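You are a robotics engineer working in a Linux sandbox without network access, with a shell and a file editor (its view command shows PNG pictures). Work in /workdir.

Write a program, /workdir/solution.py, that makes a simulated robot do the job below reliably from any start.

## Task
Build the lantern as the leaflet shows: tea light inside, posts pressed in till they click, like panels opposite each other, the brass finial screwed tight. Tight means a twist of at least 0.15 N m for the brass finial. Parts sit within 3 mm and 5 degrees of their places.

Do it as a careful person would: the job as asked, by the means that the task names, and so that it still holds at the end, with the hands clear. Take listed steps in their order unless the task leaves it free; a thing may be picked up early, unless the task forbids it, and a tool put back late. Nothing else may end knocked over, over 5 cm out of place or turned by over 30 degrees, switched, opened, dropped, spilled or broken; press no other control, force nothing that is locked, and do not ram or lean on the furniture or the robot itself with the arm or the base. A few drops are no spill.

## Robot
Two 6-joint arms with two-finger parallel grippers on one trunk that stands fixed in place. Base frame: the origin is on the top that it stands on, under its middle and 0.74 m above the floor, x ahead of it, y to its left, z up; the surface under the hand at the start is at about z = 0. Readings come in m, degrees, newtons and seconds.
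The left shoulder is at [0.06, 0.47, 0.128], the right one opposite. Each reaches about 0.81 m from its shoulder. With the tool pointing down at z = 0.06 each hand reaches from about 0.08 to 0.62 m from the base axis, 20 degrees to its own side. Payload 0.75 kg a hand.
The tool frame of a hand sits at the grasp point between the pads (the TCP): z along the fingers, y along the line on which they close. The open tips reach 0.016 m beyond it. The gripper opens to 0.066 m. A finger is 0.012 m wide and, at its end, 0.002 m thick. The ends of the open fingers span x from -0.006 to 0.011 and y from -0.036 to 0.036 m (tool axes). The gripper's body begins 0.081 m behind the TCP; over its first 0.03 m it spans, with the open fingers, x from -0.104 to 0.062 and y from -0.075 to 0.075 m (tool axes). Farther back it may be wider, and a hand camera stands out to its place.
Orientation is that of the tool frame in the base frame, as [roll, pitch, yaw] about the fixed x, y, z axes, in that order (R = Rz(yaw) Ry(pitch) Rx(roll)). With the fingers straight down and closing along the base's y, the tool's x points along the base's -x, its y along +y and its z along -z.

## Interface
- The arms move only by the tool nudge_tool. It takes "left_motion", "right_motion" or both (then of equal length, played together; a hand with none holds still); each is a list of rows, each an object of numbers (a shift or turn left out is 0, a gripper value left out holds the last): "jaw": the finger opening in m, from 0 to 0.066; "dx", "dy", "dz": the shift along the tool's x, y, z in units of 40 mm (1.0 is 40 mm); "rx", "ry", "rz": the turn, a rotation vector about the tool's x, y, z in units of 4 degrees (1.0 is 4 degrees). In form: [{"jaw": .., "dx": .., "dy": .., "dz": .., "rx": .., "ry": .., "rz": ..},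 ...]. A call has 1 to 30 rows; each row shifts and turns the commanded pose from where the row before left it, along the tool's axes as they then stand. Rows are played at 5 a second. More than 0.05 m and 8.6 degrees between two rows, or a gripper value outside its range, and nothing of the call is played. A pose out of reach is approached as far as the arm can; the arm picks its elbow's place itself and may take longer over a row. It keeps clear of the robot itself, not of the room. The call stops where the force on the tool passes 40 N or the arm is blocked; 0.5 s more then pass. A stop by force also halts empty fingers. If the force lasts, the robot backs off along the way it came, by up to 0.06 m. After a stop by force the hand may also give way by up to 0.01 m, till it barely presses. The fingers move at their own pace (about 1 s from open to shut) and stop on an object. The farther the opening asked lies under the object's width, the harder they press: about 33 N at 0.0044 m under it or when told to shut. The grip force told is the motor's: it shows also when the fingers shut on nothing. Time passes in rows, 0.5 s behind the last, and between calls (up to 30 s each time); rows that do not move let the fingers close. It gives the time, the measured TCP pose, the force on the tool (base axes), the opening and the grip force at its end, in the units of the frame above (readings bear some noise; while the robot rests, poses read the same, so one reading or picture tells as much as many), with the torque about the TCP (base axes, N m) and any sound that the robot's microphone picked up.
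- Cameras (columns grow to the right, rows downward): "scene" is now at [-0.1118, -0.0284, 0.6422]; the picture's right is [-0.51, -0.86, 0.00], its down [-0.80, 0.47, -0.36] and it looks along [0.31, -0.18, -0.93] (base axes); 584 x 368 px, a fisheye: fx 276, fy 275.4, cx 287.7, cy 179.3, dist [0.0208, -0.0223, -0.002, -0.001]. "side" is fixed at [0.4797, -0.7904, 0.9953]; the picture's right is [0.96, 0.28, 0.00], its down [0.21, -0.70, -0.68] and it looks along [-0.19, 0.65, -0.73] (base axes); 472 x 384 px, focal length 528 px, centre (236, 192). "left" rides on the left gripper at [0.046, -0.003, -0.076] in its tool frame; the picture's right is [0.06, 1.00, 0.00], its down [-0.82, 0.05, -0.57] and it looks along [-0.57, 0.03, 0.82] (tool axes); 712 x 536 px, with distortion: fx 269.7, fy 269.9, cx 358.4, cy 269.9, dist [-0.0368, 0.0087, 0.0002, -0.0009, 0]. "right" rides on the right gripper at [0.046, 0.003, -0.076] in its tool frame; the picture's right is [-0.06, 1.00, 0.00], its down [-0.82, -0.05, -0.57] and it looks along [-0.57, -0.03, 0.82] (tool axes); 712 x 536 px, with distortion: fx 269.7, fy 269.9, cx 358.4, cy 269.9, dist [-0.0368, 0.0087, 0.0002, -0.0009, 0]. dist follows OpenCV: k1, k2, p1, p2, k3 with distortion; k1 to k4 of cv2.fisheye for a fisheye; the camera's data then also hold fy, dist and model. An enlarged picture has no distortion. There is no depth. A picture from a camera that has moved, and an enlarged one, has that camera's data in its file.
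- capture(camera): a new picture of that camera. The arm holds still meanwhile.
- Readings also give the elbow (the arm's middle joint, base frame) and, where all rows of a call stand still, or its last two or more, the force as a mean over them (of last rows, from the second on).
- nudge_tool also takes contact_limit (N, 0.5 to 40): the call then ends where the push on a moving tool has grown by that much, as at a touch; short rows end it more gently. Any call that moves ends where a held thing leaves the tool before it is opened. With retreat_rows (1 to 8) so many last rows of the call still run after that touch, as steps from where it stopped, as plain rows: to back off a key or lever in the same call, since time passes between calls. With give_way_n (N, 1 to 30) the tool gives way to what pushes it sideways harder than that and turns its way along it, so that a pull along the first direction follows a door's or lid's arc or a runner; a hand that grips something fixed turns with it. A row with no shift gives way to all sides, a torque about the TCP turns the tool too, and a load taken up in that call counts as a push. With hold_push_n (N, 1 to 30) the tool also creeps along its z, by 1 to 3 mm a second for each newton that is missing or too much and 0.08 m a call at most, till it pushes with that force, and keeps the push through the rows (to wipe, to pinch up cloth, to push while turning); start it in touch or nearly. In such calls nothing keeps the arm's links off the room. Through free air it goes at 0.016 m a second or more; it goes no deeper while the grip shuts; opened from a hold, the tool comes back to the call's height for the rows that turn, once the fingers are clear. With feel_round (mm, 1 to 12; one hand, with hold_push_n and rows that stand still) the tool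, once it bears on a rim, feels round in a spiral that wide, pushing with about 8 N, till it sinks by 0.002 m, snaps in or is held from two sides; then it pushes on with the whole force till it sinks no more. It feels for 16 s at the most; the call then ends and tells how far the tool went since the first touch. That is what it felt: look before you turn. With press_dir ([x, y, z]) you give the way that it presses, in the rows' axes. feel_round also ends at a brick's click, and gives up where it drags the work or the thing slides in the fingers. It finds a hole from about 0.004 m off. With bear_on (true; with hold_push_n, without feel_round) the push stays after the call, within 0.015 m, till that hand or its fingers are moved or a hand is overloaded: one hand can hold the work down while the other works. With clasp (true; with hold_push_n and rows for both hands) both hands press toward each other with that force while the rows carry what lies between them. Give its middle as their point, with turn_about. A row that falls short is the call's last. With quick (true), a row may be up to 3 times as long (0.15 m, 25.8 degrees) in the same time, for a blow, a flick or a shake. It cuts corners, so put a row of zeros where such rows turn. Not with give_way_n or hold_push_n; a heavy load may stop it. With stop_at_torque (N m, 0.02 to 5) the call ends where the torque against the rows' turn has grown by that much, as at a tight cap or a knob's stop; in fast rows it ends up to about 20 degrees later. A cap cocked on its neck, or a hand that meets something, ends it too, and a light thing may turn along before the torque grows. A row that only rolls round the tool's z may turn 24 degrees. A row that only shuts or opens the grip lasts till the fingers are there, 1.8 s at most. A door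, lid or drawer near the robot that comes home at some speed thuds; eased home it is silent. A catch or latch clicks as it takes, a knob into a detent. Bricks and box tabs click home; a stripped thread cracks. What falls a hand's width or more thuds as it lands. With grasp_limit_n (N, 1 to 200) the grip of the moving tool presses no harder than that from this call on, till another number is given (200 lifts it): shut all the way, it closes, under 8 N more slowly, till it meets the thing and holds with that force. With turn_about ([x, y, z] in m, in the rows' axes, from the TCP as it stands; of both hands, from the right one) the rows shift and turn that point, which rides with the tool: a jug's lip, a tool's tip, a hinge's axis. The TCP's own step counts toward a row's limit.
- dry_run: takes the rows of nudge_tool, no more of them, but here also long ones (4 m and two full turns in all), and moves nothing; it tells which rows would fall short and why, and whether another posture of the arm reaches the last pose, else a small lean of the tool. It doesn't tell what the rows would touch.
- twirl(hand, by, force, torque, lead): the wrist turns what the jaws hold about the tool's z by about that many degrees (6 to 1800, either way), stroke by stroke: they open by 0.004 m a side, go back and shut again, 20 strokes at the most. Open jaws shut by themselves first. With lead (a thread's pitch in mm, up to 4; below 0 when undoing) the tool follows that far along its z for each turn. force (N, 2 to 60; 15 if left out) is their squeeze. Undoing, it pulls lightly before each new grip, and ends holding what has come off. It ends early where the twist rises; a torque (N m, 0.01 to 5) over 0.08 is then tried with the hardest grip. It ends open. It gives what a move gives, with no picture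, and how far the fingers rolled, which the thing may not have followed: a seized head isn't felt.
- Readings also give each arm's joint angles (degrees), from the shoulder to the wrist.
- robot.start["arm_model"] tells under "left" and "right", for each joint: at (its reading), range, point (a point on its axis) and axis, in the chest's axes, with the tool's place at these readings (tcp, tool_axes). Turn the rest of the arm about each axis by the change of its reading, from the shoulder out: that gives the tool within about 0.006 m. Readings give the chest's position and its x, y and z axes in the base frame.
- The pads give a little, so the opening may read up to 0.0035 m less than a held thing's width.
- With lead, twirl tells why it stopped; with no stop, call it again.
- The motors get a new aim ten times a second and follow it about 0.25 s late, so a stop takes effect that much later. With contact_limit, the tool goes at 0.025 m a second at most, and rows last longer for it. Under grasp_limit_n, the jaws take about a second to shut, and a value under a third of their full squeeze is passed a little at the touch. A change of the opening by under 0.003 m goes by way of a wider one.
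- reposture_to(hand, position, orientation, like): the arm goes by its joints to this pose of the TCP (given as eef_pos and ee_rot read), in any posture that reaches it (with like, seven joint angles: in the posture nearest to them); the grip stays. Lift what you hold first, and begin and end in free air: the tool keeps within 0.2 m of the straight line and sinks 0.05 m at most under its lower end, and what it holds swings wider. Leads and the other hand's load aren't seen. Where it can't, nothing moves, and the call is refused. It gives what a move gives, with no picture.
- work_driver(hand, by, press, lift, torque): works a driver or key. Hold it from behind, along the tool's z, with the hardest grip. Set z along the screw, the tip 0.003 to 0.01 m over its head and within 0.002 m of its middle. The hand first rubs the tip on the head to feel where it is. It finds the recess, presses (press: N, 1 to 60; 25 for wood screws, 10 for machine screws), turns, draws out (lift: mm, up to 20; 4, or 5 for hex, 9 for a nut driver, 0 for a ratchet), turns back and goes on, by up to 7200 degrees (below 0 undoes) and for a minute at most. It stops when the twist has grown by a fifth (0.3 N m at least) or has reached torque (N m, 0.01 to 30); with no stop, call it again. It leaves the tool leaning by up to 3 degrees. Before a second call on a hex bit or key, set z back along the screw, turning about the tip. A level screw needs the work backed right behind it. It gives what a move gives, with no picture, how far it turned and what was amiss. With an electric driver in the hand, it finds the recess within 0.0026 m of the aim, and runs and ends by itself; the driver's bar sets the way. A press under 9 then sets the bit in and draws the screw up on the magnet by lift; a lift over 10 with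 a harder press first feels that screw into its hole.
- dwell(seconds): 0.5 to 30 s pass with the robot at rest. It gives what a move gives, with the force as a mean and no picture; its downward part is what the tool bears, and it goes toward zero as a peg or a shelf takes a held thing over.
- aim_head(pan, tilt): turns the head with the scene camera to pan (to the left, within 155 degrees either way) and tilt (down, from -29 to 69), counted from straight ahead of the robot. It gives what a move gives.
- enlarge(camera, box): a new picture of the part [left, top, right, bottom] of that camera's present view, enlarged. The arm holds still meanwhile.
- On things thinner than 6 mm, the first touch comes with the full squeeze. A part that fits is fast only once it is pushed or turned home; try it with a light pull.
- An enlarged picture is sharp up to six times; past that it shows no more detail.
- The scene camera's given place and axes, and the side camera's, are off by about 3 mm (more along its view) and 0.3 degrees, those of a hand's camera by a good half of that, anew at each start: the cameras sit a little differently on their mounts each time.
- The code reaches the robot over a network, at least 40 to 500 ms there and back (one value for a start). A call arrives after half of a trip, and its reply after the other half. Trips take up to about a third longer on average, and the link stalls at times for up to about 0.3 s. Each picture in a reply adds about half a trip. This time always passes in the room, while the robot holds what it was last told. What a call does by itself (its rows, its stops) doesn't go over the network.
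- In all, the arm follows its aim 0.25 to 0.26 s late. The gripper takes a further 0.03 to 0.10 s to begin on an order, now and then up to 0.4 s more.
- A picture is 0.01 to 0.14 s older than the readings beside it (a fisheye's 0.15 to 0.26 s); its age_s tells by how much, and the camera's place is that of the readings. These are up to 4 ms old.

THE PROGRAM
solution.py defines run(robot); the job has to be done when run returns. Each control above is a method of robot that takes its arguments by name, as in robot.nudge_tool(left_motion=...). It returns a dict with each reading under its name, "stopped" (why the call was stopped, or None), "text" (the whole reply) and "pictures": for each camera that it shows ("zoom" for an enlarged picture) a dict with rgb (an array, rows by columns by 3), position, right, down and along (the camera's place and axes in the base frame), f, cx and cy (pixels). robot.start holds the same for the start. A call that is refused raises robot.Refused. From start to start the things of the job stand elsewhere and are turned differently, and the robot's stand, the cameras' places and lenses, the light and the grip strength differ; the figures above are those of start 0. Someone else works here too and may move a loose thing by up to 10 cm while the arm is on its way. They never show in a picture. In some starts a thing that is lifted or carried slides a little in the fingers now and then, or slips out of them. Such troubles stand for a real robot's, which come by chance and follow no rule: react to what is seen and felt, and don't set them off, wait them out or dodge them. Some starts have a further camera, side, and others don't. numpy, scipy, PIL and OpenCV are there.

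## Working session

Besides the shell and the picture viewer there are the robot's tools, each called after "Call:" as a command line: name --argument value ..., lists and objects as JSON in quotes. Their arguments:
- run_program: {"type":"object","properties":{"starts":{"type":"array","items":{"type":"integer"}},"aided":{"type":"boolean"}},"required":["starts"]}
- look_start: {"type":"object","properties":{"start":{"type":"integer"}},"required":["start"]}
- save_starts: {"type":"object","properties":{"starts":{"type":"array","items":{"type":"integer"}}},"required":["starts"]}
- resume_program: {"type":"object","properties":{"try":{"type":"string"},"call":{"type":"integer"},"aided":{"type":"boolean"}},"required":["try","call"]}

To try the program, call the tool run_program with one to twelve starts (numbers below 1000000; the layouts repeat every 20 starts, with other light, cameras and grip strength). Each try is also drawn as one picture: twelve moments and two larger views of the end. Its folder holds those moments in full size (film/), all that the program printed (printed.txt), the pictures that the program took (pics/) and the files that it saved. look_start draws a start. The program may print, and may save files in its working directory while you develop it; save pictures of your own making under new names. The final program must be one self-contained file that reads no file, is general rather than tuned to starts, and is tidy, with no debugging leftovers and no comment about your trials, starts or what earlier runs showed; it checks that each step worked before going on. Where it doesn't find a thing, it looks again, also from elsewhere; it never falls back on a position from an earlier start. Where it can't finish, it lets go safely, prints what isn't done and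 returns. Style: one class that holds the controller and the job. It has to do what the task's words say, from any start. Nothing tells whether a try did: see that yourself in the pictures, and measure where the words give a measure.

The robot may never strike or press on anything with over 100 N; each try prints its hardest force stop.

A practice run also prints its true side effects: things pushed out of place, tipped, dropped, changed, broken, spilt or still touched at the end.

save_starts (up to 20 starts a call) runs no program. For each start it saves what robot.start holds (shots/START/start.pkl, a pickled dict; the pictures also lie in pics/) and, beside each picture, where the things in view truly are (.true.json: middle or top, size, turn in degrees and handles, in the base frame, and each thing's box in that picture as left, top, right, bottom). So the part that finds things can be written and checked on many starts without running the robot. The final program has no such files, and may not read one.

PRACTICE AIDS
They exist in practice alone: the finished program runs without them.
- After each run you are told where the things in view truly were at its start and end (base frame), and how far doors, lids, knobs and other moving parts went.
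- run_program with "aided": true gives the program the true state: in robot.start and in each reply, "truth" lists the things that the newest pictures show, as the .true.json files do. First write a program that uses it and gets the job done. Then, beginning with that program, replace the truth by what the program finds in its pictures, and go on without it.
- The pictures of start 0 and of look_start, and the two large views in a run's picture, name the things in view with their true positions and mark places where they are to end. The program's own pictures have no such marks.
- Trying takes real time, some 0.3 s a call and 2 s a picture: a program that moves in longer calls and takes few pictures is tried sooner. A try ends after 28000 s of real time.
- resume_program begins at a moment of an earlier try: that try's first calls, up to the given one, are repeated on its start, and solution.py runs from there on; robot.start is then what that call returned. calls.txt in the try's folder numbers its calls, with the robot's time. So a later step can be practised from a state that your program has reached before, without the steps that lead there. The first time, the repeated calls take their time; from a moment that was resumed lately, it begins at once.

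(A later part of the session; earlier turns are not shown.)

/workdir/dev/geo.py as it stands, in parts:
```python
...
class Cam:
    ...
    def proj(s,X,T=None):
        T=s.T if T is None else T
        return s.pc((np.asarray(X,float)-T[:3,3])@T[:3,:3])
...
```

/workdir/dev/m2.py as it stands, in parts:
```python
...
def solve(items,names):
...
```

View /workdir/start0/pics/000_scene.png

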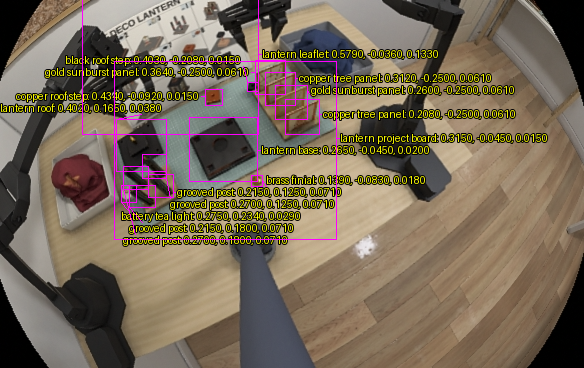

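```bash
cd /workdir; cat dev/m1.py dev/m2.py dev/m3.py dev/e2.py; ls runs/005_start1/pics | head -100; cat shots/1/pics/000_scene.true.json | head -60
```

```text
import sys,glob; sys.path.insert(0,'dev')
from loc import *
np.set_printoptions(precision=2,suppress=True,linewidth=220)
base=np.array([0.215,0.005,0]); C={}
for f in sorted(glob.glob('runs/005_start1/pics/*.png')):
    c=Cam(loadpic(f[:-4])); T0=c.T.copy(); T0[:3,3]-=base; n=f.split('/')[-1][:-4]
    if 'zoom' in n and int(n[:3])<125: T0=D@T0
    r=locate(c,T0)
    if r is None: print(n,None); c.T=T0
    else:
        T,i=r; i.pop('uv')
        print(n,np.round((T[:3,3]-T0[:3,3])*1000,1),np.round(np.degrees(Rot.from_matrix(T[:3,:3]@T0[:3,:3].T).as_rotvec()),2),*i.values())
        if 'zoom' not in n: D=T@np.linalg.inv(T0)
        c.T=T if (i['cost'][1]-i['cost'][0]>0.005 or 'zoom' not in n) else T0
    C[n]=c
pickle.dump(C,open('out/c5.pkl','wb'))
import sys,glob,copy; sys.path.insert(0,'dev')
from loc import *
np.set_printoptions(precision=4,suppress=True,linewidth=220)
def solve(items,names):
    H=0;g=0
    for c,T,uv in items:
        P,t=hit(T,c.ray(uv)); wrap=lambda x:(x+0.005)%0.01-0.005
        e2=wrap(P[:,:2]-[0,0.005]); ax=np.argmin(abs(e2),1); i=np.arange(len(uv)); k=abs(e2).max(1)>0.0015
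        e=e2[i,ax]; r=c.ray(uv); D=r@T[:3,:3].T
        Gd=np.eye(3)[ax]; Gd[:,2]=-D[i,ax]/D[:,2]; J=np.hstack([Gd,np.cross(D*t[:,None],Gd)]); sc=np.linalg.norm(Gd,axis=1)*t/c.f
        K=[]
        for n in names:
            d=copy.copy(c); d.dist=c.dist.copy(); h=1e-3
            if n[0]=='k': d.dist[int(n[1])]+=h
            else: setattr(d,n,getattr(d,n)+h)
            K.append((hit(T,d.ray(uv))[0]-P)[i,ax]/h)
        K=np.array(K).T; w=(k/sc/np.sqrt(1+(e/sc/0.3)**2))[:,None]; J=J*w; K=K*w; e=e*w[:,0]
        Q=np.linalg.qr(J)[0]; K-=Q@(Q.T@K); e=e-Q@(Q.T@e); H=H+K.T@K; g=g+K.T@e
    print(names,-np.linalg.solve(H,g),np.sqrt(np.diag(np.linalg.inv(H)))*0.2, e.std())
out,_=pickle.load(open('out/k1.pkl','rb')); L=[l for l in pickle.load(open('runs/004_start1/log.pkl','rb')) if l['name']=='capture']
for h in ('left','right'):
    items=[]
    for l,o in zip(L,out):
        if o['h']!=h: continue
        c=Cam(l['r']['pictures'][h]); T=o['T'].copy(); T[:3,3]-=[0.215,0.005,0]; T,i=locate(c,T); items.append((c,T,i['uv']))
    solve(items,['f','fy','cx','cy','k0','k1','k2','k3']); solve(items,['cx','cy'])
C=pickle.load(open('out/c5.pkl','rb')); items=[]
for n in ('062','071','078','085','092','122'):
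    c=C[n+'_zoom']; T,i=locate(c,c.T); items.append((c,T,i['uv'])); solve(items[-1:],['cx','cy']); solve(items[-1:],['fy'])
import sys,glob,copy; sys.path.insert(0,'dev')
from loc import *
np.set_printoptions(precision=2,suppress=True,linewidth=220)
out,_=pickle.load(open('out/k1.pkl','rb')); L=[l for l in pickle.load(open('runs/004_start1/log.pkl','rb')) if l['name']=='capture']
items=[]
for l,o in zip(L,out):
    c=Cam(l['r']['pictures'][o['h']]); T=o['T'].copy(); T[:3,3]-=[0.215,0.005,0]; T,i=locate(c,T); items.append((c,T,i['uv'],0 if o['h']=='left' else 1))
C=pickle.load(open('out/c5.pkl','rb'))
for n in ('062','071','078','085','092','122'):
    c=C[n+'_zoom']; T,i=locate(c,c.T); items.append((c,T,i['uv'],2))
names=['f','fy','cx','cy']; N=29+58; H=0;g=0
for c,T,uv,grp in items:
    P,t=hit(T,c.ray(uv)); wrap=lambda x:(x+0.005)%0.01-0.005
    e2=wrap(P[:,:2]-[0,0.005]); ax=np.argmin(abs(e2),1); i=np.arange(len(uv)); k=abs(e2).max(1)>0.0015
    idx=np.where(ax==0,np.round((P[:,0]+0.09)/0.01),29+np.round((P[:,1]+0.285)/0.01)).astype(int)
    k&=(abs(P[:,0]-0.05)<0.142)&(abs(P[:,1])<0.287)
    e=e2[i,ax]; r=c.ray(uv); D=r@T[:3,:3].T
    Gd=np.eye(3)[ax]; Gd[:,2]=-D[i,ax]/D[:,2]; J=np.hstack([Gd,np.cross(D*t[:,None],Gd)]); sc=np.linalg.norm(Gd,axis=1)*t/c.f
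    K=np.zeros((len(uv),N+12)); K[i,np.clip(idx,0,N-1)]=-1e-3
    for j,n in enumerate(names):
        d=copy.copy(c); setattr(d,n,getattr(d,n)+1e-3); K[:,N+4*grp+j]=(hit(T,d.ray(uv))[0]-P)[i,ax]/1e-3
    w=(k/sc/np.sqrt(1+(e/sc/0.4)**2))[:,None]; J=J*w; K=K*w; e=e*w[:,0]
    Q=np.linalg.qr(J)[0]; K-=Q@(Q.T@K); e=e-Q@(Q.T@e); H=H+K.T@K; g=g+K.T@e
x=-np.linalg.solve(H+np.eye(N+12)*0.1,g)
print(x[:29]); print(x[29:N]); print(x[N:].reshape(3,4))
print(np.polyfit(np.arange(29)*10,x[:29],1)*1000,np.polyfit(np.arange(58)*10,x[29:N],1)*1000)
v=np.zeros(N+12); v[29:N]=np.arange(58)-28.5
x=-np.linalg.solve(H+np.eye(N+12)*0.1+1e6*np.outer(v,v),g)
print(x[:29]); print(x[29:N]); print(x[N:].reshape(3,4))
print(np.polyfit(np.arange(29)*10,x[:29],1)*1000,np.polyfit(np.arange(58)*10,x[29:N],1)*1000)
def run(robot):
    x=X(robot); AM=robot.start['arm_model']; t0=time.time()
    def show(tag,h): 
        d,t=lag(AM[h],x.last,h,x.cmd[h]); print(tag,x.last['clock'],np.array(x.last[h+'_eef_pos'])*1000,x.err(h)[0],d,t)
    x.go('right',[0.25,-0.36,0.25],down(60))
    h='left'; p=np.array([0.24,0.05,0.17]); R=down(-90)
    x.go(h,p,R); show('arr',h)
    for s in (0.5,0.5,1,2,4): x.call('dwell',seconds=s); show('dwell',h)
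    for ax in (0,1,2):
        for k in (1,2,3,4,5,4,3,2,1,0,-1,-2,0):
            x.go(h,p+np.eye(3)[ax]*0.001*k,R); show(f'ax{ax} {k}',h)
    print('t',time.time()-t0)
    def look(h,tgt,yaw,tilt,dist,zooms):
        R=down(yaw,tilt); p=np.array(tgt)-R@(np.array([0.046,0,-0.076])+dist*np.array([-0.25,0,0.97]))
        x.go(h,[*p[:2],max(p[2],0.19)],R); x.go(h,p,R); x.call('dwell',seconds=1)
        r=x.call('capture',camera=h); c=r['pictures'][h]
        for X_,w in zooms:
            d=np.array(X_)-c['position']; z=d@c['along']
            u=np.clip(c['cx']+c['f']*(d@c['right'])/z,w,712-w); v=np.clip(c['cy']+c['f']*(d@c['down'])/z,w,536-w)
            r=x.zoomat(h,u,v,w); print(p,r['pictures']['zoom']['rgb'].shape,r['pictures']['zoom']['f'])
        x.go(h,[*p[:2],max(p[2],0.19)],R)
    B=np.array([0.215,0.005,0])
    look(h,B+[0,0.03,0.03],-90,0,0.15,[(B+[0,0.02,0.03],150),(B+[0.048,0.048,0.03],60)])
    look(h,B+[0,0,0.03],-45,25,0.16,[(B+[0,0,0.03],150)])
    look(h,[0.19,0.175,0.125],-90,0,0.13,[([0.19,0.175,0.125],100)])
    look(h,[0.22,0.175,0.125],-90,30,0.13,[([0.22,0.175,0.125],60)])
    look(h,[0.347,0.245,0.04],-90,0,0.17,[([0.347,0.245,0.04],130)])
    look(h,[0.31,0.11,0.03],-130,30,0.13,[([0.31,0.11,0.03],60)])
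    look(h,[0.384,0.053,0.02],-90,0,0.13,[([0.384,0.053,0.02],70)])
    x.go(h,[0.25,0.3,0.25],down(-60))
    h='right'
    look(h,[0.347,0.245,0.04][:0]+[0.31,-0.112,0.03],45,0,0.2,[([0.31,-0.112,0.03],60)])
    look(h,[0.2,-0.2,0.1],30,10,0.17,[([0.2,-0.2,0.08],140)])
    x.call('aim_head',pan=10,tilt=60); c=x.call('capture',camera='scene')
    x.call('enlarge',camera='scene',box=[170,60,420,260])
    c=x.call('capture',camera='side')['pictures']['side']
    for X_ in ([0.347,0.245,0.04],[0.31,0.11,0.03],[0.2,0.2,0.07],[0.215,0,0.02]):
        d=np.array(X_)-c['position']; z=d@c['along']; x.zoomat('side',c['cx']+c['f']*(d@c['right'])/z,c['cy']+c['f']*(d@c['down'])/z,40)
    print(time.time()-t0)
    x.dump()
000_left.json
000_left.png
000_right.json
000_right.png
000_scene.json
000_scene.png
000_side.json
000_side.png
061_left.json
061_left.png
062_zoom.json
062_zoom.png
063_zoom.json
063_zoom.png
070_left.json
070_left.png
071_zoom.json
071_zoom.png
077_left.json
077_left.png
078_zoom.json
078_zoom.png
084_left.json
084_left.png
085_zoom.json
085_zoom.png
091_left.json
091_left.png
092_zoom.json
092_zoom.png
099_left.json
099_left.png
100_zoom.json
100_zoom.png
106_left.json
106_left.png
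107_zoom.json
107_zoom.png
114_right.json
114_right.png
115_zoom.json
115_zoom.png
121_right.json
121_right.png
122_zoom.json
122_zoom.png
126_scene.json
126_scene.png
127_zoom.json
127_zoom.png
128_side.json
128_side.png
129_zoom.json
129_zoom.png
130_zoom.json
130_zoom.png
131_zoom.json
131_zoom.png
132_zoom.json
132_zoom.png
{"time_s": 0.0, "things": [{"name": "battery tea light", "centre": [0.31, -0.112, 0.029], "size": [0.038, 0.038, 0.04], "yaw": -65.0, "tilt": 0, "foot_top_z": [0.009, 0.049], "box": [319, 186, 333, 203]}, {"name": "copper tree panel", "centre": [0.158, -0.2, 0.061], "size": [0.087, 0.003, 0.104], "yaw": -90.0, "tilt": 2, "foot_top_z": [0.009, 0.113], "box": [348, 229, 394, 245]}, {"name": "gold sunburst panel", "centre": [0.21, -0.2, 0.061], "size": [0.087, 0.003, 0.104], "yaw": -90.0, "tilt": 2, "foot_top_z": [0.009, 0.113], "box": [347, 208, 390, 226]}, {"name": "copper tree panel", "centre": [0.262, -0.2, 0.061], "size": [0.087, 0.003, 0.104], "yaw": -90.0, "tilt": 2, "foot_top_z": [0.009, 0.113], "box": [344, 189, 386, 208]}, {"name": "gold sunburst panel", "centre": [0.314, -0.2, 0.061], "size": [0.087, 0.003, 0.104], "yaw": -90.0, "tilt": 2, "foot_top_z": [0.009, 0.113], "box": [342, 173, 381, 191]}, {"name": "lantern roof", "centre": [0.347, 0.245, 0.038], "size": [0.124, 0.124, 0.057], "yaw": -85.0, "tilt": 0, "foot_top_z": [0.009, 0.066], "box": [177, 166, 222, 207]}, {"name": "copper roof step", "centre": [0.384, 0.053, 0.015], "size": [0.042, 0.042, 0.012], "yaw": -44.0, "tilt": 0, "foot_top_z": [0.009, 0.021], "box": [256, 165, 277, 183]}, {"name": "black roof step", "centre": [0.255, 0.137, 0.015], "size": [0.028, 0.028, 0.012], "yaw": 15.0, "tilt": 0, "foot_top_z": [0.009, 0.021], "box": [227, 208, 240, 220]}, {"name": "grooved post",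 "centre": [0.165, 0.175, 0.071], "size": [0.016, 0.016, 0.124], "yaw": -90.0, "tilt": 0, "foot_top_z": [0.009, 0.133], "box": [201, 223, 219, 247]}, {"name": "grooved post", "centre": [0.22, 0.175, 0.071], "size": [0.016, 0.016, 0.124], "yaw": -90.0, "tilt": 0, "foot_top_z": [0.009, 0.133], "box": [204, 202, 220, 226]}, {"name": "grooved post", "centre": [0.165, 0.23, 0.071], "size": [0.016, 0.016, 0.124], "yaw": -90.0, "tilt": 0, "foot_top_z": [0.009, 0.133], "box": [178, 222, 197, 246]}, {"name": "grooved post", "centre": [0.22, 0.23, 0.071], "size": [0.016, 0.016, 0.124], "yaw": -90.0, "tilt": 0, "foot_top_z": [0.009, 0.133], "box": [182, 202, 200, 226]}, {"name": "brass finial", "centre": [0.31, 0.11, 0.027], "size": [0.024, 0.024, 0.036], "yaw": 3.0, "tilt": 0, "foot_top_z": [0.009, 0.045], "box": [240, 191, 250, 201]}, {"name": "lantern leaflet", "centre": [0.53, 0.018, 0.133], "size": [0.42, 0.193, 0.265], "yaw": -90.0, "tilt": 0, "foot_top_z": [0.0, 0.265], "box": [202, 62, 357, 164]}, {"name": "lantern base", "centre": [0.215, 0.005, 0.02], "size": [0.136, 0.136, 0.022], "yaw": -90.0, "tilt": 0, "foot_top_z": [0.009, 0.031], "box": [255, 203, 312, 253]}, {"name": "lantern project board", "centre": [0.265, 0.005, 0.015], "size": [0.59, 0.3, 0.029], "yaw": -90.0, "tilt": 0, "foot_top_z": [0.0, 0.029], "box": [165, 167, 403, 264]}]}
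```

View /workdir/runs/005_start1/pics/062_zoom.png

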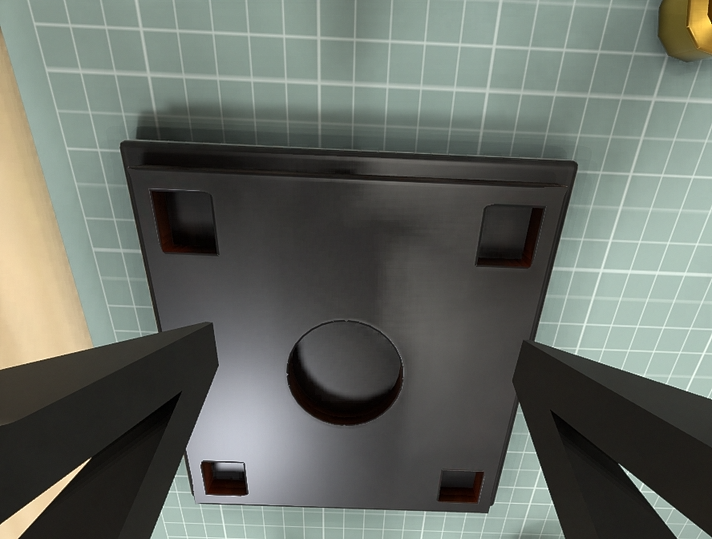

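View /workdir/runs/005_start1/pics/063_zoom.png

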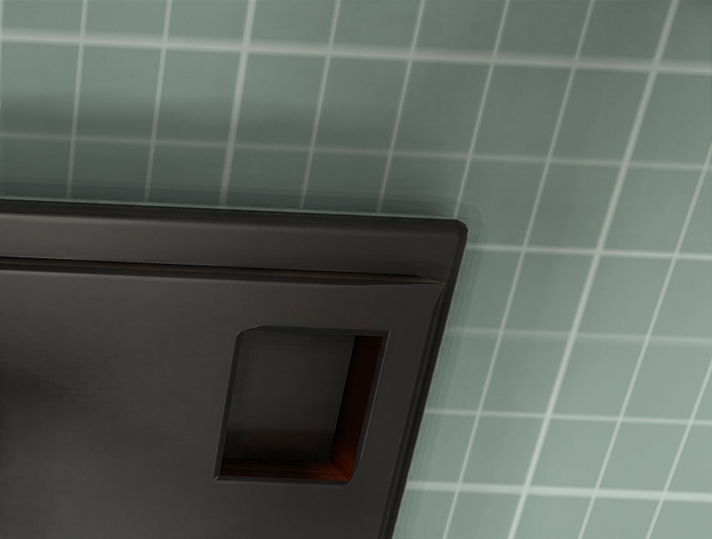

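View /workdir/runs/005_start1/pics/085_zoom.png

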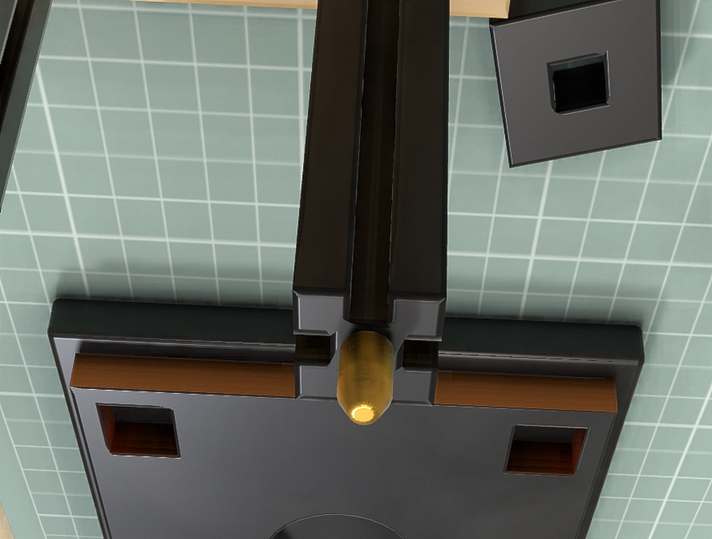

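View /workdir/runs/005_start1/pics/092_zoom.png

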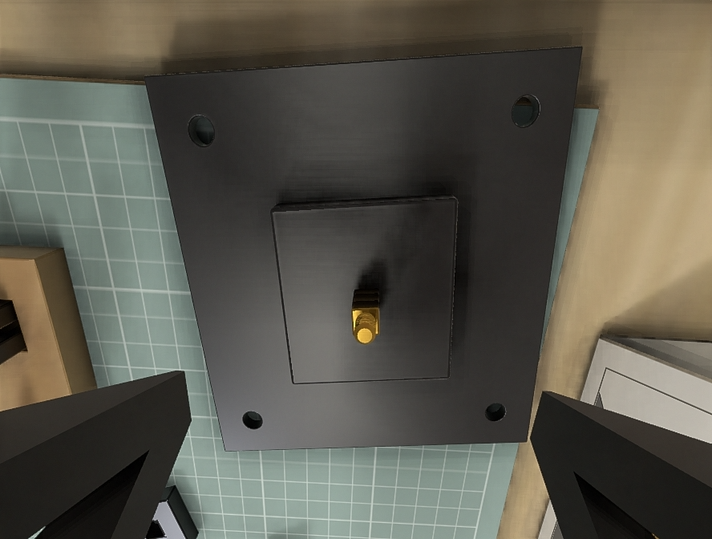

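View /workdir/runs/005_start1/pics/100_zoom.png

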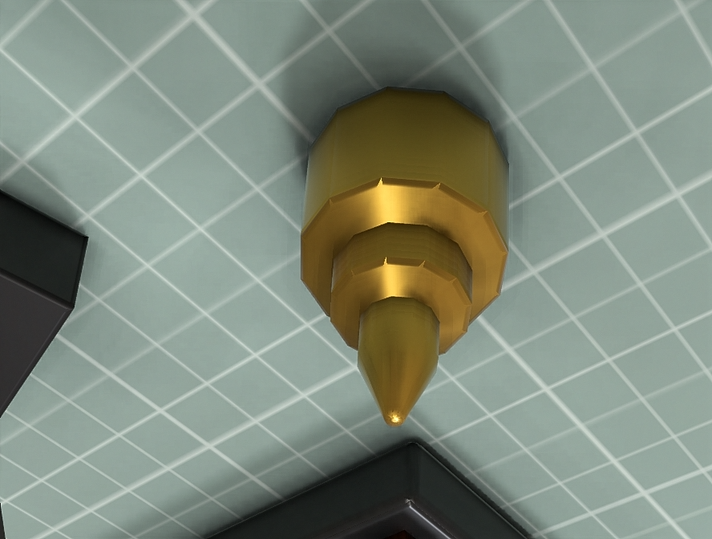

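View /workdir/runs/005_start1/pics/127_zoom.png

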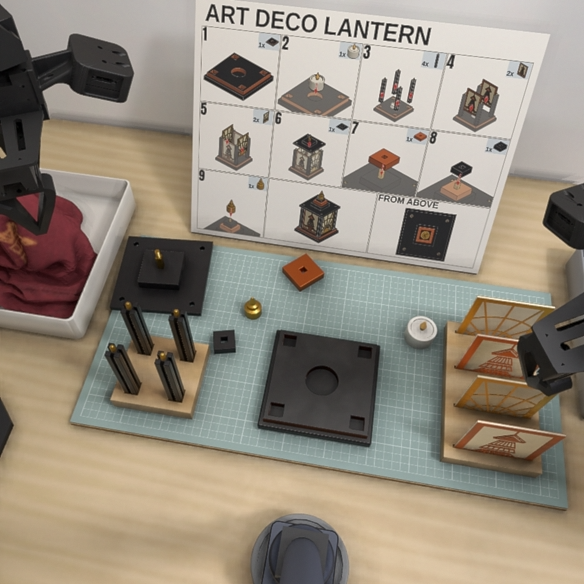

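```bash
cd /workdir; python3 -c "
import pickle
L=pickle.load(open('runs/005_start1/log.pkl','rb'))
print(L[2]['r']['text']); print(L[0]['r']['arm_model']['left'])
c=[l for l in L if l['name']=='capture'][0]['r']; print({k:v for k,v in c['pictures']['left'].items() if k!='rgb'}); print(c['text'])
"; head -22 runs/005_start1/printed.txt; cat dev/e3.py
```

```text
clock: 6.0
left_eef_pos: [0.2424, 0.0498, 0.1749]
left_ee_rot: [179.4, 0.5, 90.8]
left_wrist_force: [0.9, -1.9, 3.8]
left_wrist_torque: [0.16, 0.03, 0.09]
left_width: 0.0659
left_grip_force: 0.0
left_joint angles: [66.7, 19.4, 0.0, 73.8, -0.4, 86.1, -22.6]
left_elbow: [0.1231, 0.327, 0.3903]
right_eef_pos: [0.2504, -0.3588, 0.2492]
right_ee_rot: [179.8, 0.5, -120.1]
right_wrist_force: [3.8, 3.9, 3.6]
right_wrist_torque: [-0.07, -0.03, -0.16]
right_width: 0.0659
right_grip_force: 0.0
right_joint angles: [29.9, -26.3, 0.0, 111.4, 0.4, 94.6, -30.0]
right_elbow: [-0.0084, -0.5122, 0.4214]
left joints allow a turn about the tool's z of: [150.0, -190.0]
chest position: [-0.0, -0.0, 0.1281]
chest axes: [[1.0, 0.0, 0.0], [0.0, 1.0, 0.0], [0.0, 0.0, 1.0]]
head pan, tilt: [-0.9, 54.7]
{'at': [52.39, 19.02, 0.0, 65.4, 0.08, 96.93, 52.01], 'range': [[-175.0, 175.0], [-104.0, 70.0], [0.0, 0.0], [2.0, 178.0], [-175.0, 175.0], [-105.0, 126.0], [-175.0, 175.0]], 'point': [[0.06, 0.47, -0.048], [0.06, 0.47, 0.0], [0.06, 0.47, 0.0], [0.154, 0.3479, 0.2642], [0.2755, 0.1902, 0.2837], [0.3362, 0.1114, 0.2934], [0.3346, 0.1133, 0.1887]], 'axis': [[0.0, 0.0, -1.0], [0.7922, 0.6102, 0.0], [0.0, 0.0, 0.0], [0.7922, 0.6102, 0.0], [-0.6074, 0.7885, -0.0972], [0.7923, 0.6101, -0.0013], [0.0155, -0.0179, 0.9997]], 'slides': [False, False, False, False, False, False, False], 'tcp': [0.3332, 0.115, 0.0937], 'tool_axes': [[-0.9999, 0.0059, 0.0148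], [0.0062, 0.9998, 0.0178], [-0.0147, 0.0179, -0.9997]]}
{'position': array([0.213 , 0.0723, 0.1796]), 'right': array([0.9985, 0.0553, 0.0093]), 'down': array([ 0.0395, -0.8116,  0.5829]), 'along': array([ 0.0398, -0.5817, -0.8125]), 'f': 269.7, 'cx': 358.4, 'cy': 269.9, 'fy': 269.9, 'dist': array([-0.0368,  0.0087,  0.0002, -0.0009,  0.    ]), 'model': 'radial', 'age_s': 0.102}
taken
arr 6.0 [242.4  49.8 174.9] [ 2.4 -0.2  4.9] [ 0.11  0.32  0.44  0.37 -0.07 -0.72] [-0.12 -1.48 -1.44 -0.05 -0.27  0.09]
dwell 7.4 [242.   50.3 174.1] [2.  0.3 4.1] [ 0.09  0.45  0.1   0.36  0.14 -0.64] [-0.01 -1.61 -1.56 -0.02 -0.29  0.1 ]
dwell 8.7 [241.9  50.3 173.8] [1.9 0.3 3.8] [ 0.1   0.36  0.18  0.31  0.02 -0.62] [-0.2  -1.68 -1.58 -0.12 -0.32  0.11]
dwell 10.6 [241.8  50.4 173.4] [1.8 0.4 3.4] [ 0.09  0.38  0.07  0.31  0.11 -0.63] [-0.23 -0.92 -0.99 -0.1  -0.21  0.08]
dwell 13.5 [241.5  50.5 172.9] [1.5 0.5 2.9] [ 0.05  0.35  0.02  0.35  0.1  -0.68] [-0.2  -1.08 -1.04 -0.1  -0.18  0.1 ]
dwell 18.4 [241.3  50.6 172.3] [1.3 0.6 2.3] [ 0.05  0.29  0.    0.3   0.05 -0.57] [-0.45 -1.14 -0.49 -0.18  0.3   0.08]
ax0 1 19.5 [241.2  50.6 172.1] [0.2 0.6 2.1] [-0.08  0.37 -0.17  0.3   0.13 -0.7 ] [-0.58 -0.02  1.01 -0.25  0.78  0.1 ]
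ax0 2 20.5 [241.2  50.6 172.1] [-0.8  0.6  2.1] [-0.19  0.46 -0.3   0.29  0.18 -0.61] [-0.01  0.09  1.66  0.08  1.27  0.12]
ax0 3 21.6 [241.2  50.6 172. ] [-1.8  0.6  2. ] [-0.31  0.54 -0.44  0.29  0.24 -0.53] [0.21 0.43 2.09 0.14 1.47 0.1 ]
ax0 4 22.6 [241.4  50.5 171.2] [-2.6  0.5  1.2] [-0.42  0.51 -0.55  0.33  0.29 -0.44] [0.34 0.72 2.85 0.22 1.89 0.09]
ax0 5 23.7 [241.6  50.9 170.6] [-3.4  0.9  0.6] [-0.47  0.55 -0.73  0.28  0.29 -0.49] [-0.14  0.8   3.6  -0.01  2.4   0.09]
ax0 4 24.8 [241.9  50.9 170.7] [-2.1  0.9  0.7] [-0.32  0.44 -0.55  0.28  0.22 -0.34] [0.2  0.78 2.54 0.16 1.57 0.09]
ax0 3 25.9 [242.   50.8 170.7] [-1.   0.8  0.7] [-0.2   0.33 -0.38  0.28  0.16 -0.21] [0.44 0.3  1.9  0.26 1.35 0.02]
ax0 2 26.9 [242.   50.8 170.8] [0.  0.8 0.8] [-0.08  0.25 -0.23  0.28  0.1  -0.1 ] [-0.    0.52  1.22  0.01  0.7  -0.01]
ax0 1 28.0 [242.   50.7 170.8] [1.  0.7 0.8] [ 0.03  0.15 -0.08  0.28  0.05  0.01] [ 0.07 -0.26  0.31  0.07  0.42 -0.04]
ax0 0 29.1 [242.   50.7 170.8] [2.  0.7 0.8] [0.14 0.07 0.05 0.28 0.   0.13] [-0.18 -0.16 -0.72 -0.12 -0.46 -0.11]
ax0 -1 30.1 [241.9  50.7 170.8] [2.9 0.7 0.8] [ 0.25 -0.01  0.16  0.28 -0.04  0.23] [-0.38 -1.08 -2.89 -0.21 -1.76 -0.11]
ax0 -2 31.2 [240.9  50.7 170.1] [2.9 0.7 0.1] [ 0.23 -0.08  0.15  0.32 -0.04  0.11] [-0.41 -0.68 -2.9  -0.19 -1.89 -0.14]
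ax0 0 32.3 [240.5  50.9 169.7] [ 0.5  0.9 -0.3] [-0.05  0.08 -0.18  0.36  0.03 -0.18] [ 0.18 -0.15 -1.18  0.09 -0.91  0.02]
ax1 1 33.3 [240.5  50.9 169.7] [ 0.5 -0.1 -0.3] [-0.1  -0.11  0.11  0.36 -0.07 -0.23] [-0.05 -0.36 -1.03 -0.   -0.66 -0.03]
ax1 2 34.4 [240.6  50.9 169. ] [ 0.6 -1.1 -1. ] [-0.14 -0.32  0.3   0.35 -0.05 -0.26] [-0.01 -1.16 -3.45  0.01 -2.08 -0.01]
ax1 3 35.5 [240.3  51.7 167.5] [ 0.3 -1.3 -2.5] [-0.18 -0.53  0.32  0.34 -0.09 -0.3 ] [ 0.23 -0.7  -3.49  0.13 -2.34  0.02]
def run(robot):
    x=X(robot); AM=robot.start['arm_model']; t0=time.time(); H=('left','right')
    P={'left':pose(down(-90,30),[0.27,0.06,0.2]),'right':pose(down(30,0),[0.30,-0.2,0.2])}
    x.call('nudge_tool',**{h+'_motion':x.rows(h,P[h],n=20) for h in H})
    Js={}
    for h in H:
        A,Pt,tcp,R,F=chain(AM[h],x.last[h+'_joint angles']); Js[h]=np.vstack([np.cross(A,tcp-Pt).T,A.T])
    def play(seq,tag):
        kw={}
        for h in H:
            rows=[]
            for dq in seq:
                e=Js[h]@np.radians(np.ones(6)*dq); rows+=x.rows(h,pose(Rot.from_rotvec(e[3:]).as_matrix()@P[h][:3,:3],P[h][:3,3]+e[:3]),n=2 if tag=="pre" else 1)
            kw[h+'_motion']=rows
        x.call('nudge_tool',**kw); x.log[-1]['tag']=tag; x.log[-1]['seq']=seq
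    sg=np.array([1,-1,1,-1,1,1.])
    play([-2*sg],'pre')
    for a in list(np.arange(-1.8,0.61,0.15))+list(np.arange(0.3,-1.81,-0.15)): play([a*sg],'stair')
    for k in range(2):
      for s in (1,-1):
        for name,amps,rep in (('fast',np.linspace(1.3,0.2,12),1),('slow',np.linspace(1.0,0.2,8),2)):
            play([s*2*sg]*2,'pre')
            play([a*(-1)**(i+1)*s*sg for i,a in enumerate(amps) for _ in range(rep)]+[0*sg],name)
    print(time.time()-t0)
    x.call('aim_head',pan=0,tilt=50)
    x.call('nudge_tool',left_motion=x.rows('left',pose(down(-90,45),[0.27,0.12,0.2]),n=15),right_motion=x.rows('right',pose(down(0,0),[0.27,-0.1,0.18]),n=15))
    x.call('capture',camera='left'); x.call('enlarge',camera='scene',box=[190,60,400,270])
    x.go('right',[0.27,-0.1,0.18],down(90),jaw=0.02)
    x.call('capture',camera='left'); x.call('enlarge',camera='scene',box=[190,60,400,270])
    x.call('nudge_tool',**{h+'_motion':x.rows(h,pose(down(-s*60),[0.25,s*0.36,0.25]),n=15) for h,s in zip(H,(1,-1))})
    x.call('aim_head',pan=0,tilt=62)
    x.call('enlarge',camera='scene',box=[150,40,430,320])
    x.call('enlarge',camera='scene',box=[250,130,370,250])
    x.dump()
```

```bash
cd /workdir; sed -i 's/s.cx=p\[.cx.\]; s.cy=p\[.cy.\]/s.cx=p["cx"]-0.5; s.cy=p["cy"]-0.5/' dev/geo.py; python3 dev/m1.py | cut -c1-150 | tail -32
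cat > dev/meas.py <<'E'
import sys; sys.path.insert(0,'dev')
from loc import *
np.set_printoptions(precision=2,suppress=True,linewidth=220)
C=pickle.load(open('out/c5.pkl','rb'))
def ring(z,w,n,at,d=None):
    a=(np.arange(n)+0.5)*2*np.pi/n; r=0.5/np.cos(np.pi/n) if n<=12 else 0.5
    return np.c_[at[0]+w*r*np.cos(a),at[1]+(d or w)*r*np.sin(a),np.full(n,z)]
def prism(z0,z1,w,n=4,at=(0,0),w1=None,d=None):
    A=ring(z0,w,n,at,d); B=ring(z1,w1 or w,n,at,d); nx=lambda X:np.roll(X,-1,0)
    N=np.cross(nx(A)-A,B-A); N/=np.linalg.norm(N,axis=1,keepdims=True); up=np.tile([0,0,1.],(n,1))
    E=np.concatenate([np.stack([A,nx(A),N,-up],1),np.stack([B,nx(B),N,up],1),np.stack([A,B,N,np.roll(N,1,0)],1)])
    return E,np.r_[np.c_[N,(N*A).sum(1)],[[0,0,1,z1],[0,0,-1,-z0]]]
def rim(z,w,n=4,at=(0,0),d=None):
    A=ring(z,w,n,at,d); up=np.tile([0,0,1.],(n,1)); return np.stack([A,np.roll(A,-1,0),up,up],1),None
def samples(S,k):
    E=np.concatenate([s[0] for s in S]); L=np.linalg.norm(E[:,1]-E[:,0],axis=1)
    if k is None: k=np.clip((L/1.0).astype(int),1,30)
    i=np.repeat(np.arange(len(E)),k); t=np.concatenate([(np.arange(m)+0.5)/m*0.9+0.05 for m in k])
    E=E[i]; return E[:,0]+t[:,None]*(E[:,1]-E[:,0]),(E[:,1]-E[:,0])/L[i,None],E[:,2],E[:,3],k
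def vis(S,P,n1,n2,eye):
    d=eye-P; f1=(n1*d).sum(1)>0; f2=(n2*d).sum(1)>0; c=(n1*n2).sum(1)
    v=(f1^f2)|(f1&f2&((c<0.7)|(c>0.9999)))
    for s in S:
        if s[1] is None: continue
        a=s[1][:,3]-0.1-P@s[1][:,:3].T; b=d@s[1][:,:3].T; t=a/np.where(abs(b)<1e-9,1e-9,b)
        v&=~(np.maximum(np.where(b<0,t,0).max(1),0)<np.where(b>=0,t,1).min(1))
    return v
def fit(model,p0,free,views,out,ranges=(10,6,4,3,3),crop=True):
    p=dict(p0); k=None
    def pts(p):
        S=model(p); P,Tn,n1,n2,kk=samples(S,k); R=Rot.from_euler('z',p['yaw'],degrees=True).as_matrix(); o=np.array([p['x'],p['y'],p.get('z',9)])
        return S,P,Tn,n1,n2,kk,R,o
    k=pts(p)[5]
    for rg in ranges:
        S,P,Tn,n1,n2,_,R,o=pts(p); W=(P@R.T+o)/1000; dW=[]
        for f in free:
            q=pts({**p,f:p[f]+0.01}); dW.append((q[1]@q[6].T+q[7])/1000)
        H=np.eye(len(free))*0.05; g=0; Js=[];es=[];ws=[]; dr=[]
        for n in views:
            c=C[n]; v=vis(S,P,n1,n2,R.T@(c.T[:3,3]*1000-o)); uv=c.proj(W); Hh,Ww=c.rgb.shape[:2]
            v&=(uv>3).all(1)&(uv<[Ww-3,Hh-3]).all(1); uv=uv[v]
            t=c.proj(W[v]+Tn[v]@R.T*1e-4)-uv; t/=np.linalg.norm(t,axis=1,keepdims=True); nn=t[:,::-1]*[1,-1]
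            s=np.arange(-rg-1,rg+1.01,0.25); m=(uv[:,None]+s[None,:,None]*nn[:,None]).astype(np.float32)
            im=cv2.GaussianBlur(np.sqrt(c.rgb.astype(np.float32)+4),(0,0),0.8); pr=cv2.remap(im,m[...,0],m[...,1],cv2.INTER_LINEAR)
            G=np.linalg.norm(pr[:,8:]-pr[:,:-8],axis=2); s=s[4:-4]; j=np.argmax(G*np.exp(-0.5*(s/rg)**2),1); e=s[j]; st=G[np.arange(len(j)),j]
            Js.append(np.stack([((c.proj(d[v])-uv)*nn).sum(1)/0.01 for d in dW],1)); es.append(e); ws.append(np.minimum(st,1.)**2); dr.append((c,uv,uv+e[:,None]*nn))
        J=np.vstack(Js); e=np.concatenate(es); w0=np.concatenate(ws); x=np.zeros(len(free))
        for _ in range(8):
            w=w0/(1+((e-J@x)/(rg/4))**2)**2; A=J.T@(J*w[:,None])+H*20; x=np.linalg.solve(A,J.T@(w*e))
        for f,d in zip(free,x): p[f]+=d
    print({f:round(float(p[f]),2) for f in free})
    ims=[]
    for c,uv,q in dr:
        if not len(uv): continue
        lo=np.maximum(uv.min(0)-15,0).astype(int); hi=(uv.max(0)+15).astype(int); im=(255*(c.rgb[lo[1]:hi[1],lo[0]:hi[0]]/255)**0.6).astype(np.uint8); sc=min(560/im.shape[0],560/im.shape[1])
        im=cv2.resize(im,None,fx=sc,fy=sc,interpolation=cv2.INTER_CUBIC)
        for u in (uv-lo+0.5)*sc-0.5: cv2.circle(im,(int(u[0]*16),int(u[1]*16)),12,(255,0,255),-1,cv2.LINE_AA,4)
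        o_=np.zeros((560,im.shape[1],3),np.uint8); o_[:im.shape[0]]=im[:560]; ims.append(o_)
    cv2.imwrite(out,np.hstack(ims[:3])[...,::-1]); return p
E
cat > dev/m4.py <<'E'
from meas import *
Q=[(1,1),(1,-1),(-1,1),(-1,-1)]
def base(p): return [prism(0,p['h1'],p['w1']),prism(p['h1'],p['h2'],p['w2']),rim(p['h2'],p['well'],32),rim(p['h2']-p['wd'],p['well2'],32)]+[rim(p['h2'],p['s'],4,(a*p['c'],b*p['c'])) for a,b in Q]
fit(base,dict(x=0,y=0,yaw=0,h1=12,w1=136,h2=22,w2=124,well=40,well2=40,wd=10,s=17.6,c=48),['x','y','yaw','h1','w1','h2','w2','well','s','c'],['071_zoom','085_zoom','132_zoom','062_zoom','063_zoom','127_zoom'],'out/a.png')
def roof(p): return [prism(0,p['h1'],p['w1']),prism(p['h1'],p['h2'],p['w2']),prism(p['h2'],p['h3'],p['w3']),prism(p['h3'],p['h4'],p['w4'],16)]+[rim(p['h1'],p['s'],16,(a*p['c'],b*p['c'])) for a,b in Q]
fit(roof,dict(x=132,y=240,yaw=5,h1=5,w1=124,h2=22,w2=56,h3=45,w3=8,h4=57,w4=6,s=7.5,c=48),['x','y','yaw','h1','w1','h2','w2','h3','w3','w4','s','c'],['092_zoom','129_zoom','127_zoom'],'out/b.png')
E
python3 dev/m4.py
```

```text
000_left [2.4 3.4 2.9] [ 2.03  1.61 -1.07] 5646 0.99 [0.   0.02] [-0.01  0.02  0.  ] [0.39 0.17 0.08 0.03 0.07 0.01]
000_right [ 5.1 -1.6 -0.1] [-1.64 -0.1  -0.26] 5506 0.98 [0.   0.03] [ 0.01 -0.01  0.  ] [0.38 0.16 0.11 0.03 0.07 0.01]
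000_scene None
000_side None
061_left [6.1 7.1 1.9] [ 2.79  0.95 -0.93] 5727 0.98 [0.01 0.02] [0.   0.01 0.  ] [0.08 0.07 0.04 0.02 0.02 0.01]
062_zoom [-0.1 -0.4  0.1] [ 0.14 -0.01  0.02] 5868 0.99 [0.02 0.05] [0. 0. 0.] [0.11 0.1  0.04 0.03 0.03 0.01]
063_zoom [ 9.7 -0.8 -0. ] [ 0.26 -0.11  0.05] 5703 0.95 [0. 0.] [0.01 0.   0.  ] [0.54 0.4  0.36 0.13 0.19 0.03]
070_left [ 5.3  7.8 -2.1] [ 3.15 -0.24 -0.11] 5295 0.98 [0.   0.02] [0.01 0.02 0.  ] [0.06 0.07 0.05 0.02 0.02 0.01]
071_zoom [-0.1 -0.3  0.2] [0.08 0.   0.07] 5370 0.98 [0.   0.03] [0. 0. 0.] [0.06 0.08 0.05 0.02 0.02 0.01]
077_left [4.3 6.6 3.2] [ 2.67  1.01 -0.92] 5703 0.95 [0.   0.03] [0.   0.02 0.  ] [0.15 0.11 0.08 0.02 0.03 0.01]
078_zoom [ 0.5 -0.9  0.7] [ 0.24  0.11 -0.03] 5908 0.98 [0.01 0.04] [0. 0. 0.] [0.26 0.23 0.08 0.05 0.05 0.01]
084_left [3.3 6.1 0.8] [ 1.73  1.24 -1.73] 5142 0.95 [0.   0.01] [0.   0.01 0.  ] [0.15 0.13 0.14 0.03 0.03 0.02]
085_zoom [-0.   0.   0.2] [0.03 0.01 0.02] 5698 0.99 [0.01 0.06] [0. 0. 0.] [0.15 0.13 0.17 0.04 0.03 0.02]
091_left [4.8 6.3 3.3] [ 1.51  2.24 -0.9 ] 5685 0.94 [0.   0.02] [-0.01  0.01  0.  ] [0.14 0.09 0.1  0.02 0.04 0.01]
092_zoom [-0.2 -0.4  0.1] [ 0.08 -0.05  0.01] 4814 0.98 [0.   0.01] [0. 0. 0.] [0.28 0.28 0.15 0.07 0.07 0.03]
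099_left [6.1 5.5 0.7] [ 0.62  1.61 -1.84] 5664 0.98 [0.   0.01] [0.   0.01 0.  ] [0.09 0.07 0.07 0.03 0.04 0.02]
100_zoom [10.4 -0.3 -0.1] [ 0.09  0.15 -0.12] 5402 0.99 [0. 0.] [0.01 0.   0.  ] [0.14 0.14 0.15 0.05 0.05 0.04]
106_left [6.3 6.9 2.2] [ 2.15  1.86 -1.  ] 5772 0.96 [0. 0.] [0.   0.01 0.  ] [0.1  0.07 0.08 0.03 0.04 0.01]
107_zoom [-27.1 -32.9   0.5] [ 1.25  1.19 -0.06] 3274 0.95 [0. 0.] [-0.03 -0.03  0.  ] [0.99 0.53 0.25 0.22 0.41 0.05]
114_right [4.9 0.  0.9] [-1.59  0.11  0.09] 5689 0.98 [0.01 0.04] [ 0.   -0.01  0.  ] [0.13 0.1  0.05 0.02 0.03 0.01]
115_zoom [-1.6  1.  -0.3] [-0.23 -0.38 -0.09] 5526 0.98 [0. 0.] [0. 0. 0.] [0.54 0.39 0.2  0.1  0.14 0.03]
121_right [ 6.6 -2.   0.7] [-1.25 -0.34 -0.14] 5062 0.96 [0.   0.05] [ 0.01 -0.01  0.  ] [0.16 0.13 0.11 0.03 0.03 0.01]
122_zoom [-0.   0.6  0.3] [-0.13  0.01 -0.02] 5702 0.99 [0.   0.08] [0. 0. 0.] [0.13 0.14 0.07 0.03 0.03 0.01]
126_scene None
127_zoom [ 1.1  1.9 -1. ] [-0.13  0.1   0.1 ] 5671 0.96 [0.   0.04] [0. 0. 0.] [0.35 0.48 0.27 0.04 0.03 0.01]
128_side None
129_zoom [-4.  -0.1  6.6] [-0.06 -0.15 -0.03] 3280 0.99 [0. 0.] [0. 0. 0.] [1.35 1.4  1.31 0.06 0.05 0.05]
130_zoom [-3.9  2.4  7.8] [-0.17 -0.14 -0.05] 5716 1.0 [0.01 0.02] [0. 0. 0.] [0.58 0.63 0.62 0.03 0.03 0.02]
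131_zoom [-3.1  1.6  9.3] [-0.18 -0.09 -0.02] 3919 0.99 [0.   0.04] [0. 0. 0.] [0.78 0.65 0.78 0.03 0.03 0.03]
132_zoom [-3.3  2.5  8.1] [-0.2  -0.13 -0.02] 5700 0.99 [0.01 0.06] [0. 0. 0.] [0.39 0.4  0.5  0.02 0.02 0.01]
{'x': -0.13, 'y': 0.18, 'yaw': 0.02, 'h1': 11.6, 'w1': 135.49, 'h2': 22.31, 'w2': 123.87, 'well': 40.31, 's': 16.56, 'c': 48.25}
{'x': 132.63, 'y': 240.25, 'yaw': 5.4, 'h1': 4.25, 'w1': 126.81, 'h2': 17.32, 'w2': 55.94, 'h3': 45.35, 'w3': 7.56, 'w4': 3.98, 's': 8.21, 'c': 49.09}
```

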